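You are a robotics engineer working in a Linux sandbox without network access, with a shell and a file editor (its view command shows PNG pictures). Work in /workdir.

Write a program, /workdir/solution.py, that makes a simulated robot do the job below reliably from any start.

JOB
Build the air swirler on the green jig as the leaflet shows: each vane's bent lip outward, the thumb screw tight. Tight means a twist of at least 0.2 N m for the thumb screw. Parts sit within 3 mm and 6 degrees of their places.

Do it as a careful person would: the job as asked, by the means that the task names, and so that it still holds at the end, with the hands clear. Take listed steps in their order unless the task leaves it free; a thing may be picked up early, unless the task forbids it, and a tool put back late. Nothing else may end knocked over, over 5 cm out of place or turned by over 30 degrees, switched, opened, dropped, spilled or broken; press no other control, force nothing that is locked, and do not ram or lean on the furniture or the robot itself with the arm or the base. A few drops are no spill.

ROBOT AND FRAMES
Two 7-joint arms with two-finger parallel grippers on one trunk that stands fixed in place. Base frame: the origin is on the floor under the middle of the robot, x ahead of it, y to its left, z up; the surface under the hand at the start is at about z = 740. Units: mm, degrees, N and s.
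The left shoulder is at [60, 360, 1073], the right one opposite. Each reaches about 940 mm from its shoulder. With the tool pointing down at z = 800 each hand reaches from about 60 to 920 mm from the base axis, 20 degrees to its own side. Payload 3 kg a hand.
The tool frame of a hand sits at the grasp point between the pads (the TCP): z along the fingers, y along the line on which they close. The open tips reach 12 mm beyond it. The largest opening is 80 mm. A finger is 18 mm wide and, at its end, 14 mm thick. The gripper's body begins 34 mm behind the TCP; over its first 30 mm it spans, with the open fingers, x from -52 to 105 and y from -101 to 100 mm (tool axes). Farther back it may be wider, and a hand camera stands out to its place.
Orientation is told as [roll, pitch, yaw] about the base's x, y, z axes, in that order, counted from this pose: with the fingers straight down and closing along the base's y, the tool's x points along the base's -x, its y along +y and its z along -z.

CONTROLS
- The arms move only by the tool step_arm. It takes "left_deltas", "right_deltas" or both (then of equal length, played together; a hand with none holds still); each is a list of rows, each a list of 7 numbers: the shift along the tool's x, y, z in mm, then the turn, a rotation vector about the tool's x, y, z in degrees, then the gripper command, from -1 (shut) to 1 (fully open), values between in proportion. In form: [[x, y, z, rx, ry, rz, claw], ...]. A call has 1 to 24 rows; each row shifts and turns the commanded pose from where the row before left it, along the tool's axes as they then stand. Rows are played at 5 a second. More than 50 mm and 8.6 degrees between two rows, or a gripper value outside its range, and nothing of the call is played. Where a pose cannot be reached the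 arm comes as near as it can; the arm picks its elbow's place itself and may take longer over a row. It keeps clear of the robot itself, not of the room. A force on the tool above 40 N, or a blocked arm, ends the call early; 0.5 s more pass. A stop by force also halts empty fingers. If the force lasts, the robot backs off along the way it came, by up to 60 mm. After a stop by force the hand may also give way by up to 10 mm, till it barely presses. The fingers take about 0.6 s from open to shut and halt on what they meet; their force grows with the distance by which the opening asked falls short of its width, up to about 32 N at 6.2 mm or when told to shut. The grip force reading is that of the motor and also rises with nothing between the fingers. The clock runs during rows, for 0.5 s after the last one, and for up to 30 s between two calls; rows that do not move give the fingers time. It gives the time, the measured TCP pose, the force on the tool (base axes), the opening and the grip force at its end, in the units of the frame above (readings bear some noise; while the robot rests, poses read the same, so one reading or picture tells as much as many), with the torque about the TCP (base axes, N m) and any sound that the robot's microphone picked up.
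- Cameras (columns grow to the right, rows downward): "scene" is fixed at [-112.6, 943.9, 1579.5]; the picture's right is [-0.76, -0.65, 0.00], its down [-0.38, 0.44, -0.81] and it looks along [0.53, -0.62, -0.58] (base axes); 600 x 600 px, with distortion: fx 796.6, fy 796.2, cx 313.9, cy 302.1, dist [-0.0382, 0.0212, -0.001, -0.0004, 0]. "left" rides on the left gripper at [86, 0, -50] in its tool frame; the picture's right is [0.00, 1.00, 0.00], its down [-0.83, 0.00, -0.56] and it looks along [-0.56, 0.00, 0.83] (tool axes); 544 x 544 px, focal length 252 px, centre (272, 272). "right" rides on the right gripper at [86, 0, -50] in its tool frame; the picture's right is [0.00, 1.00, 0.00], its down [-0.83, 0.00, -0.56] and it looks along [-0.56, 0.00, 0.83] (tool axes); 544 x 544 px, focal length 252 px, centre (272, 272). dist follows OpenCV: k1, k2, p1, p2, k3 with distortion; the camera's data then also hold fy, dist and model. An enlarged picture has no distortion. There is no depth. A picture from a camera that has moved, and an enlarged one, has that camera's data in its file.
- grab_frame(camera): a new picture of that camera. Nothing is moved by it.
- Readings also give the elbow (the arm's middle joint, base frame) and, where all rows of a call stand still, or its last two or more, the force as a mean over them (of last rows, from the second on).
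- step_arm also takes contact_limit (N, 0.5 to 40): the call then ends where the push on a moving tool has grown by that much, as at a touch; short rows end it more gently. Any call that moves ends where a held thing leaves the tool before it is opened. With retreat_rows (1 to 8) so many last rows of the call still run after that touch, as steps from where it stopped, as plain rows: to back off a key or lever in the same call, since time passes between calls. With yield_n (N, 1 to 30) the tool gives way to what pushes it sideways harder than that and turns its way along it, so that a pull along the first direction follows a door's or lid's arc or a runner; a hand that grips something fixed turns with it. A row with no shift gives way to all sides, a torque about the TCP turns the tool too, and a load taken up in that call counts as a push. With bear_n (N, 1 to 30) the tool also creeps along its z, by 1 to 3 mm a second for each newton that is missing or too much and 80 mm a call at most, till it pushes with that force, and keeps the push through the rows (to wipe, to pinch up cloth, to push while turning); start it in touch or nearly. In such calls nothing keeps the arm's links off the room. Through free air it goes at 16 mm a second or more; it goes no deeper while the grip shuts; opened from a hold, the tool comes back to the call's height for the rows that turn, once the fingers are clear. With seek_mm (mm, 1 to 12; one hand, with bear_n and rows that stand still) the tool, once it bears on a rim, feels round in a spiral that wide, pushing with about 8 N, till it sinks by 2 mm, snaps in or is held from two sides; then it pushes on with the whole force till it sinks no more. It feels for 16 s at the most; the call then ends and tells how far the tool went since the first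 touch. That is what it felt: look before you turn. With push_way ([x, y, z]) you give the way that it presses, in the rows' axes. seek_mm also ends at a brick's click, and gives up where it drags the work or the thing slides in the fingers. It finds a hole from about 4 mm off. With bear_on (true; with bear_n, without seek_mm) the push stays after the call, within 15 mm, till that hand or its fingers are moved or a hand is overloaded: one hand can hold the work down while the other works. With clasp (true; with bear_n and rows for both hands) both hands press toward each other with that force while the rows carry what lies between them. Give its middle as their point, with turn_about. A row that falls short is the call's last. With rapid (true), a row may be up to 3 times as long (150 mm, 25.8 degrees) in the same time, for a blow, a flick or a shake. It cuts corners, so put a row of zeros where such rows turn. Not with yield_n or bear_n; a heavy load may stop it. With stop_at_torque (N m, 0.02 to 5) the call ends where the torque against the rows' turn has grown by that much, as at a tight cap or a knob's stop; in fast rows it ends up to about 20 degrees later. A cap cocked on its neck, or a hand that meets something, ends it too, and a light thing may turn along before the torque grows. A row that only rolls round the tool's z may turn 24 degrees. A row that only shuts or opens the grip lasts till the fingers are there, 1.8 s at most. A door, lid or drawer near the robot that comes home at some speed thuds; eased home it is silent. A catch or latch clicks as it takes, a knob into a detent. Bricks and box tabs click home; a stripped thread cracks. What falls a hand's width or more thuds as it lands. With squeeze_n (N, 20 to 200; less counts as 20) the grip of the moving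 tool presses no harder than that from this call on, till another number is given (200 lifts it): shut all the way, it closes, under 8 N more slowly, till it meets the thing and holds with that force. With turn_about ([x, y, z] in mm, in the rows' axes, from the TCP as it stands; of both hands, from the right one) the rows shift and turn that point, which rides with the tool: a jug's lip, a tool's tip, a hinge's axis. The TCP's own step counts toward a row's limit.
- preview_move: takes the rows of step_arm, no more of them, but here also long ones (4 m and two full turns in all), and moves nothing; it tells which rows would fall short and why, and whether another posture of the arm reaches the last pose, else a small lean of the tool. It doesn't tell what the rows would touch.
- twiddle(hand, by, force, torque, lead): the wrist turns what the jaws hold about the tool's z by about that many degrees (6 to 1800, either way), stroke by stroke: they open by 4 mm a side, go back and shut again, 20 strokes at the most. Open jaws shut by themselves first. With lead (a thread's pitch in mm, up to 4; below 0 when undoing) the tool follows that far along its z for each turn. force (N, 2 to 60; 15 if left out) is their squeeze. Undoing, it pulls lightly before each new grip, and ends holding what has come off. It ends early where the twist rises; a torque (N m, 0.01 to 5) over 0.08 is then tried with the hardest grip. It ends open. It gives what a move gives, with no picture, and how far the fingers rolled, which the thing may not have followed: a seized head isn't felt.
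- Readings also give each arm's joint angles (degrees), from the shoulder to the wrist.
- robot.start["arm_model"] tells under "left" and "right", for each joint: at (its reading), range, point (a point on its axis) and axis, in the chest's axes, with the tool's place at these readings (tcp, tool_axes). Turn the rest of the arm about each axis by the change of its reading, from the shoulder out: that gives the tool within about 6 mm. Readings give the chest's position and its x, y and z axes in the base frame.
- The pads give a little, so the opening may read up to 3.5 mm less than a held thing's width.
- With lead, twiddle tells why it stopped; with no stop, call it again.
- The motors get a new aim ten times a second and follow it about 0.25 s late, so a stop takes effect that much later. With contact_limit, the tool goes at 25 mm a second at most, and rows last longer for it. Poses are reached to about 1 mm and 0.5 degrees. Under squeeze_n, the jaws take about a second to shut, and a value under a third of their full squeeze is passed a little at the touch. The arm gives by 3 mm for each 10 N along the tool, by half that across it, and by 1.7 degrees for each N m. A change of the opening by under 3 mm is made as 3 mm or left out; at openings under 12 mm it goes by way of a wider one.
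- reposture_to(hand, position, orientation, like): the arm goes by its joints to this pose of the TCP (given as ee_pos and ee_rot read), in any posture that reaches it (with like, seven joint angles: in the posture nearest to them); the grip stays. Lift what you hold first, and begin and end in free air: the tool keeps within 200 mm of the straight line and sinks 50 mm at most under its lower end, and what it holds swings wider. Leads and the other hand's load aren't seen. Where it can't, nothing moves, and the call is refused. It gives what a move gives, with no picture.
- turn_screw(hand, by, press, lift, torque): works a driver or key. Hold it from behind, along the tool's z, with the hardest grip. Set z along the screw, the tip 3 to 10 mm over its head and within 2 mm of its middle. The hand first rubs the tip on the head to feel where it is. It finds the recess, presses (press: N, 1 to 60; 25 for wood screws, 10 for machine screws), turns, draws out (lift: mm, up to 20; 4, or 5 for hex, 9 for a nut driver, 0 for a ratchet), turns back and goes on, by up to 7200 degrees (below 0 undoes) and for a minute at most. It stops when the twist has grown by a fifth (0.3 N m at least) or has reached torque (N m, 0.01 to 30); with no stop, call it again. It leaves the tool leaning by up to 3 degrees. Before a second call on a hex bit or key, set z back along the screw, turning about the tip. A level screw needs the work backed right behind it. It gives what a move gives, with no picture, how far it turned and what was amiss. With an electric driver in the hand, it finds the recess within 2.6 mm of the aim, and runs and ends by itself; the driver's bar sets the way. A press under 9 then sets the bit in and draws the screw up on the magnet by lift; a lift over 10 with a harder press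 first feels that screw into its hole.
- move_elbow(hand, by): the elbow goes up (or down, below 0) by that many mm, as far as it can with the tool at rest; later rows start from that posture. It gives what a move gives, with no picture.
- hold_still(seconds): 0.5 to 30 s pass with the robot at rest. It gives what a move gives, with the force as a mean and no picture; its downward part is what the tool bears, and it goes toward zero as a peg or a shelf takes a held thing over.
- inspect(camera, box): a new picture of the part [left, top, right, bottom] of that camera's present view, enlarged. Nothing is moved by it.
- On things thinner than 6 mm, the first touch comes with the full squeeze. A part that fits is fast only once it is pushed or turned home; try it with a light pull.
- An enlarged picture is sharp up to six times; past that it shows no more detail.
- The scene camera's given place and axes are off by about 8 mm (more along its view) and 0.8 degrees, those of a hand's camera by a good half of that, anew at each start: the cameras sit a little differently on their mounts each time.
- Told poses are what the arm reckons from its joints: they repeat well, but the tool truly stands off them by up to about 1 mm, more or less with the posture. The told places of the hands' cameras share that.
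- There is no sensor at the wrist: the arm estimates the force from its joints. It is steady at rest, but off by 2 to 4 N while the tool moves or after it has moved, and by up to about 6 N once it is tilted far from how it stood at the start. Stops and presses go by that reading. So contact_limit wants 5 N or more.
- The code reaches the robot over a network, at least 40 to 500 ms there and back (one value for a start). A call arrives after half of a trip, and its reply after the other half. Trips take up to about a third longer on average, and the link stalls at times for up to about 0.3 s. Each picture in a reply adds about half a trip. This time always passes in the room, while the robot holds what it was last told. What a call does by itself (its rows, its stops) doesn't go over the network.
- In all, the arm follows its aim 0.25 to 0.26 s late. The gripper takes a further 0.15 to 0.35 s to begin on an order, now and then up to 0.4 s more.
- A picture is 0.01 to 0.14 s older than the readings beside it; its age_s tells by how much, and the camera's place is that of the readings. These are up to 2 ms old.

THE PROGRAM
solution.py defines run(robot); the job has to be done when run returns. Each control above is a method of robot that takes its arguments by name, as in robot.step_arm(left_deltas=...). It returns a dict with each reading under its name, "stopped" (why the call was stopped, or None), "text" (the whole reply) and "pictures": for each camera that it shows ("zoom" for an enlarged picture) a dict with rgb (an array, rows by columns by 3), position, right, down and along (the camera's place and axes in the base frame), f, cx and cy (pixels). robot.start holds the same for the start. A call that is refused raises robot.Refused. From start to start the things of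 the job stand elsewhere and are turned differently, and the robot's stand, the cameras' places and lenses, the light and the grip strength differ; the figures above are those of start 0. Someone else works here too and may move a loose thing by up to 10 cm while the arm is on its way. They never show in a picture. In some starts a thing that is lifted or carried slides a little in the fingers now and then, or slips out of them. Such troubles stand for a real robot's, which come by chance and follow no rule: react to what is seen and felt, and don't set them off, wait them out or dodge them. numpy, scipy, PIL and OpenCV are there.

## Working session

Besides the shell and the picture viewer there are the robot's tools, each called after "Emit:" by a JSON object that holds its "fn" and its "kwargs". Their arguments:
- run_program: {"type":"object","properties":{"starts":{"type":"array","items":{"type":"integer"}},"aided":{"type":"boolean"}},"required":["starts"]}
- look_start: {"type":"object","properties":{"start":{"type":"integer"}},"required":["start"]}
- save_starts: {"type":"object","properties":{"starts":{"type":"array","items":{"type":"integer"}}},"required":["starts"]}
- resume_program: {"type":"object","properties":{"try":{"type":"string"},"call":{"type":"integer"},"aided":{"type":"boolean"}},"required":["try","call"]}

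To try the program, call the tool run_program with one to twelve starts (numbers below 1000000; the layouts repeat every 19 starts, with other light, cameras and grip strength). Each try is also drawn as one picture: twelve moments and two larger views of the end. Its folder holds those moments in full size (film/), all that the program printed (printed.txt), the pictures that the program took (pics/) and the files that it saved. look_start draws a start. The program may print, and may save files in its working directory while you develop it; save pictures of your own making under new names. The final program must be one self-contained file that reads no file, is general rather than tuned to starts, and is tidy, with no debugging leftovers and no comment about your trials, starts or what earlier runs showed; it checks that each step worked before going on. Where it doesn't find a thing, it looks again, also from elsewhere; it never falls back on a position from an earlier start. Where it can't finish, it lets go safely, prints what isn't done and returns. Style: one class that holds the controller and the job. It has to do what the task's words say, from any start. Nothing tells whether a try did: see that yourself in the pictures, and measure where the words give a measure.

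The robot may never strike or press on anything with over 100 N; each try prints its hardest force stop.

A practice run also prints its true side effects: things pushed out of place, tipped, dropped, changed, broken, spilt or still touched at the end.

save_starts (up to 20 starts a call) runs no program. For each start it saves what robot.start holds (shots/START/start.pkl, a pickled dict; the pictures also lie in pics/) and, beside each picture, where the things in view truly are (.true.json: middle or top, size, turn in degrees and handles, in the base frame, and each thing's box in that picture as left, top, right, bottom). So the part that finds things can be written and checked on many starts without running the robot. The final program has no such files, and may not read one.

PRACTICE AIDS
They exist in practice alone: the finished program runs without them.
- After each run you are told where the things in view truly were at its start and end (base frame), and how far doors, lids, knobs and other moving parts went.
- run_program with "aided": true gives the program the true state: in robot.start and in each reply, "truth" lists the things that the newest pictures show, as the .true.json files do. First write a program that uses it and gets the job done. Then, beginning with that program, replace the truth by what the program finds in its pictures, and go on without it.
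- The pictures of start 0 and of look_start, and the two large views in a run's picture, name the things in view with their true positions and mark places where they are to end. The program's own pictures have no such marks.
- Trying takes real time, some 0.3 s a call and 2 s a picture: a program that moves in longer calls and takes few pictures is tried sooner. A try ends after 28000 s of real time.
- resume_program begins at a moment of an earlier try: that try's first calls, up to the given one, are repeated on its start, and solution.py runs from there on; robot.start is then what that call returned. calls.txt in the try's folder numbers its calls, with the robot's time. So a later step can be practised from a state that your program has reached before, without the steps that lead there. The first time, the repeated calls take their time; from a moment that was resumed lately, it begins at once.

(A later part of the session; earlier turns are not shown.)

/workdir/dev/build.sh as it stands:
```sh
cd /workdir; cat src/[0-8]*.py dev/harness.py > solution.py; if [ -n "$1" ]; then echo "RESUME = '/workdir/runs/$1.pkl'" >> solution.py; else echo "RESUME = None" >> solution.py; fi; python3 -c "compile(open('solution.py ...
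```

```bash
cd /workdir; cat src/40_handling.py
```

```text
    # ---------------------------------------------------------------- getting about

    def hand_points(self, hand):
        """Points on the hand and on what it holds, with room for that to slide, in the tool frame."""
        lower = inv(self.tool(hand)) @ shift(z=-12)
        return np.vstack([gripper(round(self.opening(hand))).points]
                         + [placed(way @ self.pose(name), self.models[name].points)
                            for name in self.on(hand) for way in (inv(self.tool(hand)), lower)])

    def route(self, hand, goal):
        """Way points to a goal: up, over everything in the way, and down."""
        start, points, things = self.aim[hand], self.hand_points(hand), self.things(*self.on(hand))
        lowest = max(start[2, 3], goal[2, 3])
        for heights in [(start[2, 3], goal[2, 3])] + [(z, z) for z in np.arange(lowest, max(lowest, HIGH) + 50, 10)]:
            ends = []
            for end, z in zip((start, goal), heights):
                end = shift(z=z - end[2, 3]) @ end
                inward = unit((self.arm[hand].points[0] - end[:3, 3]) * [1, 1, 0])
                ends.append(shift(*inward * np.clip(3 - self.posture(hand, end)[1], 0, 40)) @ end)
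            poses = ends[:1] + self.path(hand, *ends, 14, 7)
            if (all(self.clear(placed(pose, points), things, 7) for pose in poses)
                    and all(self.posture(hand, pose)[1] > 0.5 for pose in poses[1::3])):
                return [*ends, goal]
        raise RuntimeError(f"no free way for the {hand} hand")

    def travel(self, hand, goal, alone=True):
        """Takes a hand to a pose through free air, with the other hand out of its way if it is to work alone."""
        if alone:
            self.park(OTHER[hand])
        for attempt in range(3):
            if alone and self.winding(hand) > (30 if attempt else 70):
                self.park(hand, 30)
            arrived = self.move(hand, *self.route(hand, goal))
            self.check_load(hand)
            error = inv(goal) @ self.tool(hand)
            if arrived or norm(error[:3, 3]) < 3 and norm(rotation_vector(error)) < 2:
                return
            if "force" in str(self.reading["stopped"]):
                break
        raise RuntimeError(f"the {hand} hand did not get where it should")

    def travel_open(self, hand, goal, opening, alone=True):
        if abs(self.opening(hand) - opening) > 1.5:
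            self.set_opening(hand, opening, rest=0)
        self.travel(hand, goal, alone)

    def winding(self, hand):
        """How far the shoulder has turned away from where it stands with the elbow up."""
        return abs(self.reading[hand + "_joint angles"][0] - self.rough_posture(hand, self.aim[hand])[0][0])

    def park(self, hand, winding=55):
        """Takes a hand to the side, and brings its elbow back up there if the arm has wound itself up."""
        if norm((self.aim[hand] - PARKED[hand])[:3, 3]) > 30:
            self.travel(hand, PARKED[hand], alone=False)
        if self.winding(hand) > winding:
            self.call("reposture_to", hand=hand, position=PARKED[hand][:3, 3].tolist(), orientation=[0, 0, 0],
                      like=self.posture(hand, PARKED[hand])[0].tolist())
            self.aim[hand] = self.tool(hand)
            self.check_load(hand)

    def check_load(self, hand):
        for name in self.on(hand):
            if self.opening(hand) < self.grip[hand].width * 0.5:
                self.misses[name, round(self.grip[hand].width)] += 1
                self.lose(name)
                raise RuntimeError(f"the {name} slipped out of the fingers")

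    # ---------------------------------------------------------------- planning

    def workable(self, hand, pose, grip, things, rise):
        """Whether the open hand can come to a pose and leave it, and lift its load that high from there."""
        points = gripper(grip.opening).points
        return (all(self.clear(placed(pose @ shift(z=-back), points), things, 1.2) for back in (0, 8, 16, 28, 45, 75))
                and all(self.reaches(hand, end) for end in (pose, shift(z=rise) @ pose, pose @ STANDOFF)))

    def holds(self, name, grips, skip=()):
        """The (cost, hand, grip) by which a thing can be taken where it is, the easiest first."""
        pose, things = self.pose(name), self.things(*skip)
        options = [(self.strain(hand, pose @ grip.pose) + grip.cost + 6 * self.misses[name, round(grip.width)], hand, grip)
                   for hand in HANDS for grip in grips]
        return ((cost, hand, grip) for cost, hand, grip in sorted(options, key=lambda option: option[0])
                if cost < math.inf and self.workable(hand, pose @ grip.pose, grip, things, 30))

    def deliveries(self, name, holds, seats):
        """The (hand, grip, base, pose on it) by which a thing so held can be seated, the easiest first."""
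        things = self.things(name)
        options = [(cost + self.strain(hand, self.pose(base) @ relative @ grip.pose), hand, grip, base, relative)
                   for cost, hand, grip in holds for base, relative in seats]
        return ((hand, grip, base, relative) for cost, hand, grip, base, relative in sorted(options, key=lambda o: o[0])
                if cost < math.inf and self.workable(hand, self.pose(base) @ relative @ grip.pose, grip, things, 35))

    def plan(self, name, grips, seats):
        return next(self.deliveries(name, self.holds(name, grips), seats), None)

    # ---------------------------------------------------------------- taking

    def ease(self, hand, goal, stride, limit):
        """Moves straight to a goal and stops at a touch."""
        return self.move(hand, goal, stride=stride, contact_limit=limit)

    def offset(self, hand, goal, point):
        """How far a point of the tool frame is from where it would be with the tool at the goal."""
        return placed(self.tool(hand), point) - placed(goal, point)

    def line_up(self, hand, stages, point, tolerance):
        """Goes through the stages, making up for the joints' friction; gives that correction, or None at a touch."""
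        trim = np.zeros(3)
        for count, stage in enumerate(stages + stages[-1:] * 3, 1):
            if not self.ease(hand, shift(*trim) @ stage, 5 if count > 1 else 20, 12):
                return None
            miss = self.offset(hand, stage, point)
            if count >= len(stages) and norm(miss[:2]) < tolerance:
                break
            trim = np.clip(trim - np.where(np.abs(miss) > 0.2, 0.8 * miss, 0), [-3, -3, -1], [3, 3, 1])
        return shift(*trim)

    def look_before_taking(self, hand, name):
        """Where the thing is seen from the hand's present pose; it is searched for if it isn't there."""
        base, slot = self.place[name]
        if base is None:
            seen = self.sighting(self.close_up(hand, name), name)
        else:
            view = self.close_up(hand, base, name)
            under = self.sighting(view, base)
            if under is None and base == "comb":
                self.find_comb()
                raise RuntimeError("the comb had been moved")
            start = (self.pose(base) if under is None else under) @ slot
            seen, quality = self.fit(view, name, start, [0.5, 0.5, 0.3, 0.7, 0.5, 0.7], axes=start)
            if quality < 0.65 and base == "comb":
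                leaning, better = self.fit(view, name, start, [0.5, 0.8, 0.3, 2, 0.5, 1.5], 0, 18, 0.8,
                                           start @ shift(z=-3) @ turn(y=90), start)
                seen, quality = (leaning, better) if better > quality + 0.1 else (seen, quality)
            seen = seen if quality > 0.45 else None
        if seen is None:
            self.lose(name)
            raise RuntimeError(f"the {name} is not where it was")
        return seen

    def grasp(self, hand, name, seen, grip):
        """Closes in on a thing from the standoff and grips it; gives its pose in the fingers, or None."""
        goal = seen @ grip.pose
        trim = self.line_up(hand, [goal @ shift(z=-back) for back in (34, 26)], [0, 0, 0], 0.6)
        if trim is None or not self.ease(hand, trim @ goal @ shift(z=-0.3 * grip.dip), 5, 10):
            self.move(hand, goal @ STANDOFF, stride=20)
            return None
        if grip.dip and not self.ease(hand, trim @ goal @ shift(z=grip.dip), 0.8, 6):
            self.move(hand, self.aim[hand] @ shift(z=0.3), rest=0)
        self.set_opening(hand, 0, rest=2)
        if not max(grip.width - 4.5, 1.5) < self.opening(hand) < grip.width + 1.5:
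            self.release(hand, grip.opening)
            return None
        self.grip[hand] = grip
        x, _, z = (inv(self.tool(hand)) @ goal)[:3, 3]
        return shift(x, 0, z) @ inv(grip.pose)

    def take(self, hand, name, grip):
        """Grips a thing and lifts it."""
        self.travel_open(hand, self.pose(name) @ grip.pose @ STANDOFF, grip.opening)
        seen = self.look_before_taking(hand, name)
        if not self.reaches(hand, seen @ grip.pose, 0):
            raise RuntimeError(f"the {name} is out of the {hand} hand's reach")
        held = self.grasp(hand, name, seen, grip)
        if held is None:
            self.misses[name, round(grip.width)] += 1
            self.lose(name)
            raise RuntimeError(f"the fingers did not get hold of the {name}")
        self.place[name] = hand, held
        self.move(hand, shift(z=12) @ self.aim[hand], stride=4, rest=0)
        self.check_load(hand)

    def release(self, hand, opening):
        self.set_opening(hand, opening, rest=2)
        self.move(hand, self.aim[hand] @ shift(z=-20), stride=7, rest=0)
        self.move(hand, self.aim[hand] @ shift(z=20) @ STANDOFF, stride=28)

    def see_load(self, view, name):
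        """Measures how a thing sits in the fingers, where it may have slid down."""
        start, model = self.pose(name), self.models[name]
        slides = np.array([shift(z=-down) @ start for down in range(0, 34 if name == "back plate" else 20, 2)])
        if name in VANES and not self.grip[view.hand].dip:
            against = np.minimum(evidence(view, name, self.in_the_way(view, name), 0), 0)
            gains = cover(view, against, *facets(model.solids, 6000), slides)
            start = slides[gains.argmax() if gains.max() > gains[0] + 14 else 0]
            pose, quality = self.fit(view, name, start, [0.8, 0.4, 0.8, 1, 0.6, 1], axes=start)
        else:
            pose, quality = self.fit(view, name, start, [2] * 6)
            for other in slides[2::2] if quality < 0.8 and not self.grip[view.hand].dip else []:
                other, better = self.fit(view, name, other, [2] * 6)
                pose, quality = (other, better) if better > quality + 0.12 else (pose, quality)
            if quality < 0.6:
                other, better = self.fit(view, name, start, [2] * 6, 9, 20, 1.5, view.tool @ turn(x=90))
                pose, quality = (other, better) if better > quality + 0.12 else (pose, quality)
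        self.put(name, view.hand, pose if quality > 0.5 else start)

    # ---------------------------------------------------------------- seating

    def seat(self, hand, name, base, relative, sway=np.eye(4)):
        """Lowers the held thing into its seat on a base, guided by pictures and by touch, and lets it go."""
        entry, foot = ENTRY[name], [37.6 if name == "thumb screw" else 0, 0, 0]
        for attempt in range(5):
            if attempt in (2, 4) and name in VANES:
                self.show(hand, name)
            hover = shift(z=entry + 20) @ self.pose(base) @ relative @ sway @ inv(self.place[name][1])
            self.travel(hand, hover)
            view = self.close_up(hand, name, base, margin=3)
            self.see_load(view, name)
            seen = self.sighting(view, base, 3, 1.5)
            if seen is None and base == "comb":
                raise RuntimeError("the comb is not where it was")
            goal = (self.pose(base) if seen is None else seen) @ relative @ sway @ inv(self.place[name][1])
            if self.lower(hand, goal, entry, placed(self.place[name][1], foot)):
                self.place[name] = base, relative
                self.release(hand, self.grip[hand].opening)
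                return self.check_seated(self.close_up(hand, name, base), name)
            rise = max(5.0, entry + 8 - self.offset(hand, goal, [0, 0, 0])[2])
            self.move(hand, shift(z=rise) @ self.aim[hand], stride=5, rest=0)
            self.check_load(hand)
        raise RuntimeError(f"the {name} would not go into its seat")

    def lower(self, hand, goal, entry, foot):
        """Goes down to the goal, keeping a point of the tool frame on its line; True if it got there."""
        trim = self.line_up(hand, [shift(z=entry + height) @ goal for height in (7, 4.5, 2.2)], foot, 0.45)
        if trim is not None:
            self.ease(hand, trim @ shift(z=-1.2) @ goal, 1.5, 12)
        self.check_load(hand)
        if 2.8 < self.offset(hand, goal, foot)[2] < entry + 4:
            self.press(hand, 9, [self.aim[hand]] * 4, seek_mm=4)
            self.check_load(hand)
        return self.offset(hand, goal, foot)[2] < 2.8

    def press(self, hand, force, poses, **options):
        """Bears straight down with a force while the poses are played."""
        self.play(hand, poses, bear_n=force, push_way=(-self.aim[hand][2, :3]).tolist(), **options)
        self.aim[hand] = self.tool(hand)

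    def check_seated(self, view, name):
        """Counts a part as lost unless the picture shows it in its seat."""
        base, relative = self.place[name]
        seen = self.sighting(view, base, 2, 1)
        expected = (self.pose(base) if seen is None else seen) @ relative
        pose, quality = self.fit(view, name, expected, [1.5] * 6)
        apart, turned = mismatch(self.models[name], expected, pose)
        if quality < 0.45 or apart > 3 or turned > 4:
            self.lose(name)

    def lay(self, hand, name, pose):
        """Sets the held thing down on the table."""
        self.travel(hand, shift(z=24) @ pose @ inv(self.place[name][1]))
        self.see_load(self.close_up(hand, name), name)
        goal = pose @ inv(self.place[name][1])
        if self.ease(hand, shift(z=7) @ goal, 5, 10):
            self.ease(hand, shift(z=-3) @ goal, 1.2, 7)
        self.check_load(hand)
        self.settle(name, shift(*(self.pose(name) - pose)[:2, 3]) @ pose)
        self.release(hand, self.grip[hand].opening)

    def set_aside(self, hand, name, near):
        """Sets the held thing down on the free spot nearest to a point, in a resting pose or as it is."""
        held, model = self.pose(name), self.models[name]
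        rests = RESTS[name] + [shift(*-held[:2, 3], -placed(held, model.points)[:, 2].min()) @ held]
        for spot in self.free_spots(near, model.radius + 25, name):
            poses = [(None, shift(*spot) @ turn(z=yaw) @ rest) for rest in rests for yaw in range(0, 360, 45)]
            for _, _, _, pose in self.deliveries(name, [(0, hand, self.grip[hand])], poses):
                self.lay(hand, name, pose)
                return self.lose(name)
        raise RuntimeError(f"there is no room to set the {name} down")

    # ---------------------------------------------------------------- drawing a fallen part into the open

    def plan_drag(self, name):
        """The hand, its pose with the shut fingertips on a part, and the level way that takes that toward free room."""
        model, things = self.models[name], self.things(name)
        points, middle = placed(self.pose(name), model.points), placed(self.pose(name), model.middle)
        tall = np.vstack([placed(where, other.points) for other, where in things])
        tall = tall[tall[:, 2] > points[:, 2].min() + 5]

        def hindrance(way):
            far = min(norm((middle + way - self.arm[hand].points[0])[:2]) for hand in HANDS)
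            return 2 * max(0.0, far - 790) - norm((tall - middle - way)[:, :2], axis=1).min()

        ways = sorted(ring(28, 0, 16), key=hindrance)[:9]
        ways = ways[self.misses[name, "drag"] % 5:]
        for give, way, ahead in itertools.product((1.5, 6), ways, (0.15, 0.45)):
            spot = middle + ahead * model.radius * unit(way)
            under = points[norm((points - spot)[:, :2], axis=1) < 8, 2]
            if len(under) and all(self.clear(points + share * way + [0, 0, 2], things, -give) for share in (0.3, 0.6, 1)):
                touches = grips((*spot[:2], TABLE), ALL_ROUND[::2], (0, 15, -15, 30, 38), 0, 0, under.max())
                fall = np.array([0, 0, max(0.0, under.max() - points[:, 2].min() - 8) / 2 * (name in VANES)])
                options = [(self.strain(hand, touch.pose), hand, touch) for hand in HANDS for touch in touches]
                for cost, hand, touch in sorted(options, key=lambda option: option[0]):
                    if cost < math.inf and all(self.workable(hand, shift(*share * (way - fall)) @ touch.pose, touch, things, 0)
                                               for share in (0, 0.5, 1)):
                        return hand, touch.pose, way
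        return None

    def drag(self, name):
        """Draws a part toward free room with the fingertips; False if they can't get at it."""
        plan = self.plan_drag(name)
        if plan is None:
            return False
        hand, touch, way = plan
        self.misses[name, "drag"] += 1
        self.travel_open(hand, touch @ STANDOFF, 0)
        if self.ease(hand, shift(z=4) @ touch, 12, 10):
            self.ease(hand, shift(z=-8) @ touch, 1.0, 6)
        start = self.aim[hand]
        self.press(hand, 7, [start] * 2 + self.path(hand, start, shift(*way) @ start, 1.8, 8))
        self.move(hand, self.aim[hand] @ STANDOFF, stride=15)
        self.put(name, None, shift(*way) @ self.pose(name))
        return True

    # ---------------------------------------------------------------- from hand to hand

    def meeting(self, name, holds):
        """A pose of a thing in free air at which both hands reach the poses on it that they are given."""
        down = unit(holds["left"][:3, 2] + holds["right"][:3, 2])
        across = unit(holds["right"][:3, 2] - holds["left"][:3, 2])
        between = inv(frame(np.cross(down, across), across, -down, self.models[name].middle))
        spots = [*itertools.islice(self.free_spots(np.array([540, 0]), 45, name), 1), np.array([540, 0, TABLE])]
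        for spot, yaw, pitch in itertools.product(spots, (0, 25, -25), (0, -20)):
            pose = shift(*spot[:2], 915) @ turn(z=yaw) @ turn(y=pitch) @ between
            if all(self.reaches(hand, pose @ hold @ shift(z=-back), 20)
                   for hand, hold in holds.items() for back in (0, 170)):
                return pose
        return None

    def hands_fit(self, hold, giving, taking, margin):
        """Whether a second hand can grip a thing that one holds from this pose on it, and the first can then leave."""
        giver = gripper(giving.opening)
        points = placed(taking.pose, gripper(taking.opening).points)
        return (angle_between(hold[:3, 2], taking.pose[:3, 2]) < 135
                and self.clear(placed(inv(taking.pose), placed(hold, gripper(round(giving.width)).points)),
                               [(gripper(taking.opening), shift(z=-back)) for back in (0, 20, 50)], margin, -math.inf)
                and self.clear(points, [(giver, hold @ shift(z=-back)) for back in (0, 20, 50)], margin, -math.inf))

    def plan_hand_over(self, name, seats):
        """The (hand, grip) that takes a thing, and the other hand's (hand, grip, base, pose on it) that seats it."""
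        holds = list(itertools.islice(self.holds(name, LOOSE_GRIPS[name]), 60))
        for taker in sorted({OTHER[hand] for _, hand, _ in holds}):
            tried = set()
            for delivery in self.deliveries(name, [(0, taker, grip) for grip in GRIPS[name]], seats):
                taking = delivery[1]
                if id(taking) in tried:
                    continue
                tried.add(id(taking))
                for _, giver, giving in holds:
                    if (giver != taker and self.hands_fit(giving.pose, giving, taking, 4)
                            and self.meeting(name, {giver: giving.pose, taker: taking.pose}) is not None):
                        return (giver, giving), delivery
        return None

    def meet(self, hand, name, other_pose, opening):
        """Holds a thing out, and brings the other hand to the standoff of a pose on it."""
        other = OTHER[hand]
        meeting = self.meeting(name, {hand: inv(self.place[name][1]), other: other_pose})
        if meeting is None:
            raise RuntimeError("the hands cannot meet")
        self.travel(hand, meeting @ inv(self.place[name][1]))
        self.see_load(self.close_up(hand, name), name)
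        self.travel_open(other, self.pose(name) @ other_pose @ shift(z=-170), opening, alone=False)
        self.move(other, self.pose(name) @ other_pose @ STANDOFF, stride=25)

    def part_hands(self, hand):
        self.move(hand, self.aim[hand] @ shift(z=-95), rest=0)
        self.park(hand)

    def hand_over(self, giver, name, grip):
        taker = OTHER[giver]
        self.meet(giver, name, grip.pose, grip.opening)
        self.set_opening(giver, 0, rest=0)
        held = None
        if (self.opening(giver) > self.grip[giver].width / 2
                and self.hands_fit(inv(self.place[name][1]), self.grip[giver], grip, 0.5)):
            seen, quality = self.fit(self.close_up(taker, name), name, self.pose(name), [1.5] * 3 + [0.7] * 3, 3, 0, 1, self.tool(taker))
            held = self.grasp(taker, name, seen if quality > 0.45 else self.pose(name), grip)
        if held is None:
            self.part_hands(taker)
            self.check_load(giver)
            raise RuntimeError(f"the {name} could not be handed over")
        self.place[name] = taker, held
        self.release(giver, self.grip[giver].opening + 4)
        self.part_hands(giver)
        self.set_opening(taker, 0, rest=0)
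        self.check_load(taker)

    def show(self, hand, name):
        """Measures how a vane sits in the fingers with the other hand's camera, which sees its face."""
        other, hold = OTHER[hand], inv(self.place[name][1])
        faces = [shift(z=10) @ inv(lying) @ turn(z=spin) @ DOWN for lying in (LIP_UP, LIP_DOWN) for spin in (90, -90)]
        face = next((face for face in faces if placed(face, [86, 0, 0])[2] < 0
                     and self.meeting(name, {hand: hold, other: face}) is not None), None)
        if face is None:
            return
        self.meet(hand, name, face, 80)
        start = self.pose(name)
        pose, quality = self.fit(self.close_up(other, name, margin=20), name, start, [3, 0.7, 3, 0.5, 4, 0.5],
                                 16, 30, 1.5, start @ shift(z=30) @ turn(x=90), start)
        if quality > 0.5:
            self.put(name, hand, pose)
        self.part_hands(other)
```

```bash
cd /workdir; cat src/50_job.py
```

```text
    # ---------------------------------------------------------------- bringing a part to its seat

    def bring(self, name):
        """Makes one move that takes a loose part to its seat or nearer to that; False if none is to be had."""
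        seats = self.free_seats(name)
        plan = self.plan(name, GRIPS[name], seats)
        if plan:
            hand, grip, base, relative = plan
            self.take(hand, name, grip)
            self.seat(hand, name, base, relative)
            return True
        plan = self.plan_regrip(name, seats)
        if plan:
            (giver, giving), (taker, taking, base, relative) = plan
            self.take(giver, name, giving)
            self.hand_over(giver, name, taking)
            self.seat(taker, name, base, relative)
            return True
        plan = self.plan_laying(name, seats)
        if plan:
            hand, grip, _, pose = plan
            self.take(hand, name, grip)
            self.lay(hand, name, pose)
        return plan is not None

    def plan_regrip(self, name, seats):
        """A hand-over for a part that lies on the wrong side; a vane goes back to the comb if it can."""
        if name in VANES:
            return (self.plan_hand_over(name, [seat for seat in seats if seat[0] == "comb"])
                    or self.plan_hand_over(name, [seat for seat in seats if seat[0] != "comb"]))
        if name == "flame cone" and self.pose(name)[2, 2] < 0.7:
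            return self.plan_hand_over(name, seats[::3])
        return None

    def plan_laying(self, name, seats):
        """A way to lay a part on a free spot from which it can be brought to its seat."""
        place, holds = self.place[name], list(itertools.islice(self.holds(name, LOOSE_GRIPS[name]), 40))
        spots = self.free_spots(np.array([560, self.pose(name)[1, 3] / 3]), self.models[name].radius + 20, name)
        for spot, yaw in itertools.product(itertools.islice(spots, 40 * bool(holds)), (0, 45, -45, 90, -90, 135, -135, 180)):
            rests = [(None, shift(*spot) @ turn(z=yaw) @ rest) for rest in RESTS[name]]
            plan = next(self.deliveries(name, holds, rests), None)
            if plan:
                self.settle(name, plan[3])
                good = self.plan(name, GRIPS[name], seats) or self.plan_regrip(name, seats)
                self.place[name] = place
                if good:
                    return plan
        return None

    def fetch_early(self):
        """Lays out nearer those parts from which the swirler, once built, would bar the hands."""
        for name in ("shroud plate", "flame cone", "thumb screw"):
            self.place["swirler"] = "jig", np.eye(4)
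            barred = len(list(itertools.islice(self.holds(name, LOOSE_GRIPS[name]), 2))) < 2
            del self.place["swirler"]
            hold = next(self.holds(name, LOOSE_GRIPS[name]), None) if barred else None
            if hold:
                self.take(hold[1], name, hold[2])
                self.set_aside(hold[1], name, np.array([520, self.pose(name)[1, 3]]))
                return
        self.checked.add("reach")

    # ---------------------------------------------------------------- the vanes

    def next_vane_move(self):
        """The first move of the shortest relay that fills the hardest free slot: vane, hand, grip, base, slot."""
        slots, ways = SEATS[VANES[0]], GRIPS[VANES[0]]
        spots = np.array([(self.pose(base) @ slot)[:3, 3] for base, slot in slots])
        same = norm(spots[:, None] - spots, axis=-1) < 1
        holder = {i: name for i, (base, slot) in enumerate(slots) for name in self.on(base)
                  if np.allclose(self.place[name][1], slot)}
        taken = same[list(holder)].any(0)
        sources = [i for i in holder if slots[i][0] == "comb"]
        targets = [i for i, (base, _) in enumerate(slots) if base != "comb" and not taken[i]]
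        costs = np.array([[[self.strain(hand, self.pose(base) @ slot @ grip.pose) for grip in ways] for hand in HANDS]
                          for base, slot in slots])
        checked = set()
        while True:
            hops = costs[:, None] + costs[None] + 60
            hop = np.where(taken & ~same, math.inf, hops.min(axis=(2, 3)))
            hop[12:] = math.inf
            total, before = shortest_path(np.where(np.isfinite(hop), hop, 0), return_predecessors=True)
            relays = []
            for target in targets:
                source, chain = min(sources, key=lambda i: total[i, target], default=None), [target]
                if source is not None and total[source, target] < math.inf:
                    while chain[0] != source:
                        chain.insert(0, before[source, chain[0]])
                    uses = [(i, *np.unravel_index(hops[a, b].argmin(), costs.shape[1:]))
                            for a, b in zip(chain, chain[1:]) for i in (a, b)]
                    relays.append((total[source, target], uses))
            if not relays:
                return None
            fresh = {use for _, uses in relays for use in uses} - checked
            if not fresh:
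                (source, h, g), (target, _, _), *_ = max(relays)[1]
                return holder[source], HANDS[h], ways[g], *slots[target]
            for i, h, g in fresh:
                sway = self.sway(HANDS[h], *slots[i], ways[g])
                if sway is not SWAYS[0]:
                    costs[i, h, g] += math.inf if sway is None else 150
            checked |= fresh

    def sway(self, hand, base, slot, grip):
        """How a vane must lean within a slot's play for the hand to reach it there; None if that doesn't help."""
        for sway in SWAYS if base == "back plate" else SWAYS[:1]:
            if self.workable(hand, self.pose(base) @ slot @ sway @ grip.pose, grip, self.things(), 30):
                return sway
        return None

    def move_comb_vane(self):
        """Takes a vane from the comb to the back plate or on its way there; False if none can be moved."""
        move = self.next_vane_move()
        if move:
            name, hand, grip, base, slot = move
            sway = self.sway(hand, base, slot, grip)
            self.take(hand, name, grip)
            self.seat(hand, name, base, slot, sway)
        return move is not None

    def unseat_vane(self, near):
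        """Takes the seated vane that is nearest to a point back to the comb; False if none can be moved."""
        for name in sorted(set(self.on("back plate")) & set(VANES), key=lambda name: norm(self.pose(name)[:3, 3] - near)):
            plan = self.plan(name, GRIPS[name], [seat for seat in self.free_seats(name) if seat[0] == "comb"])
            if plan:
                hand, grip, base, slot = plan
                self.take(hand, name, grip)
                self.seat(hand, name, base, slot)
                return True
        return False

    def make_room(self, name):
        """Frees a fallen part that no hand can take: by clearing the comb, drawing it away or unseating a vane."""
        points = placed(self.pose(name), self.models[name].points)
        racked = [(self.models[vane], self.pose(vane)) for vane in self.on("comb")]
        if not (name in VANES and not self.clear(points, racked, 25, 0) and self.move_comb_vane()
                or self.drag(name) or name in VANES and self.unseat_vane(points.mean(0))):
            raise RuntimeError(f"no hand can bring the {name} to its seat")
        self.lose(name)

    def check_vanes(self):
        """Looks at all six vanes before the shroud hides them."""
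        plate = self.pose("back plate")
        stands = [(hand, shift(*plate[:2, 3], TABLE) @ pose) for pose in VIEWPOINTS[2:] for hand in HANDS]
        hand, pose = next(stand for stand in stands if self.reaches(*stand, 8))
        self.travel_open(hand, pose, 80)
        view = self.close_up(hand, "back plate", *VANES)
        for name in VANES:
            self.check_seated(view, name)
        self.checked.add("vanes")

    # ---------------------------------------------------------------- the screw

    def tighten(self):
        """Turns the screw down from above till it resists with well over the twist that counts as tight."""
        name = "thumb screw"
        head = shift(*self.pose(name)[:3, 3])
        options = sorted(itertools.product(HANDS, TURNING_GRIPS), key=lambda o: self.strain(o[0], head @ o[1].pose))
        hand, grip = next(((hand, grip) for hand, grip in options
                           if self.workable(hand, head @ grip.pose, grip, self.things(), 0)), (None, None))
        if hand is None:
            raise RuntimeError("no hand can turn the thumb screw")
        self.travel_open(hand, head @ grip.pose @ STANDOFF, grip.opening)
        self.sighting(self.close_up(hand, name, "flame cone"), "flame cone", 2)
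        goal = shift(*self.pose(name)[:3, 3]) @ grip.pose
        trim = self.line_up(hand, [goal @ shift(z=-back) for back in (24, 16)], [0, 0, 0], 0.5)
        seat = SEATS[name][0][1]
        sunk, twist = (seat - self.place[name][1])[2, 3], 0.0
        goal = shift(z=sunk) @ goal
        for _ in range(7):
            if trim is None or twist >= TIGHT or not self.ease(hand, trim @ goal @ shift(z=sunk), 5, 10):
                break
            reply = self.call("twiddle", hand=hand, by=1400, force=15, torque=TWIST, lead=THREAD_LEAD)
            self.aim[hand] = self.tool(hand)
            sunk = min(THREAD_TRAVEL, sunk + reply["fingers rolled"] / 360 * THREAD_LEAD)
            told = re.search(r"([\d.]+) N m", reply["stopped"] or "")
            twist = float(told[1]) if told else TWIST * ("torque asked" in (reply["stopped"] or ""))
            self.set_opening(hand, grip.opening, rest=0)
        self.move(hand, shift(z=25) @ self.aim[hand], stride=9, rest=0)
        self.move(hand, goal @ STANDOFF)
        view = self.close_up(hand, name, "flame cone")
        cone = self.sighting(view, "flame cone", 2)
        cone = self.pose("flame cone") if cone is None else cone
        quality, sunk = max((self.fit(view, name, cone @ shift(z=-down) @ seat, [0.4, 0.4, 0.8, 0.5, 0.5, 0.5])[1], down)
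                            for down in np.linspace(0, THREAD_TRAVEL, 4))
        self.place[name] = "flame cone", shift(z=-sunk) @ seat
        if quality < 0.3 and twist < TIGHT:
            self.lose(name)
        if twist < TIGHT or sunk < THREAD_TRAVEL - 1:
            raise RuntimeError("the thumb screw is not down and tight")
        self.checked.add("tight")

    # ---------------------------------------------------------------- the job

    def prepare(self):
        for hand in HANDS:
            self.move(hand, shift(z=max(0.0, HIGH - self.aim[hand][2, 3])) @ self.aim[hand], rest=0)
            self.park(hand)
        for hand in HANDS:
            self.calibrate(hand)
        self.survey()
        self.checked.add("survey")

    def undone(self):
        """What is still to do, in the leaflet's order."""
        parts = ["back plate", *VANES, "shroud plate", "flame cone", "thumb screw"]
        return ([name for name in parts if name not in self.on(SEATS[name][-1][0])]
                + ["tightening"] * ("tight" not in self.checked))

    def clear_hands(self):
        """After a setback: sets down what a hand still holds, and lifts the empty hands off the work."""
        for hand in HANDS:
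            for name in self.on(hand):
                self.set_aside(hand, name, self.pose(name)[:3, 3])
            if self.aim[hand][2, 3] < TABLE + 150:
                self.move(hand, shift(z=50) @ self.aim[hand], stride=15, rest=0)

    def next_step(self):
        name = self.undone()[0]
        fallen = [vane for vane in VANES if vane in self.on(None)]
        if "survey" not in self.checked:
            self.prepare()
        elif self.lost:
            self.locate(next(reversed(self.lost)))
        elif "reach" not in self.checked:
            self.fetch_early()
        elif name in VANES:
            self.checked.discard("vanes")
            if fallen and not any(self.bring(vane) for vane in fallen):
                self.make_room(fallen[0])
            elif not fallen and not self.move_comb_vane():
                raise RuntimeError("no hand can bring a vane to its slot")
        elif name == "shroud plate" and "vanes" not in self.checked:
            self.check_vanes()
        elif name == "tightening":
            self.tighten()
        elif not self.bring(name):
            self.make_room(name)

    def build(self):
        """Works step by step from what is known, and takes up the work anew after each setback."""
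        setbacks, troubled = [], False
        for _ in range(150):
            if not self.undone() or len(setbacks) > 40 or setbacks[-7:] == setbacks[-1:] * 7 != []:
                break
            try:
                if troubled:
                    self.clear_hands()
                troubled = False
                self.next_step()
            except (RuntimeError, self.robot.Refused) as trouble:
                setbacks.append(str(trouble))
                troubled = True
                log("SETBACK", trouble)
        try:
            self.clear_hands()
            for hand in HANDS:
                self.park(hand)
        except (RuntimeError, self.robot.Refused) as trouble:
            print("The hands could not be cleared:", trouble)
        if self.undone():
            print("Not done:", ", ".join(self.undone()), "-", *setbacks[-1:])
```

```bash
cd /workdir; sh dev/build.sh; echo "DROP[:] = [0.15, 1.3]" >> solution.py; tail -3 solution.py; df -h /workdir | tail -1; du -sh runs
```

```text
    JOB[0] = restore(robot, RESUME) if RESUME else SwirlerJob(robot); go(JOB[0])
RESUME = None
DROP[:] = [0.15, 1.3]
/dev/vda        252G  6.5G   75G   9% /
5.1G	runs
```

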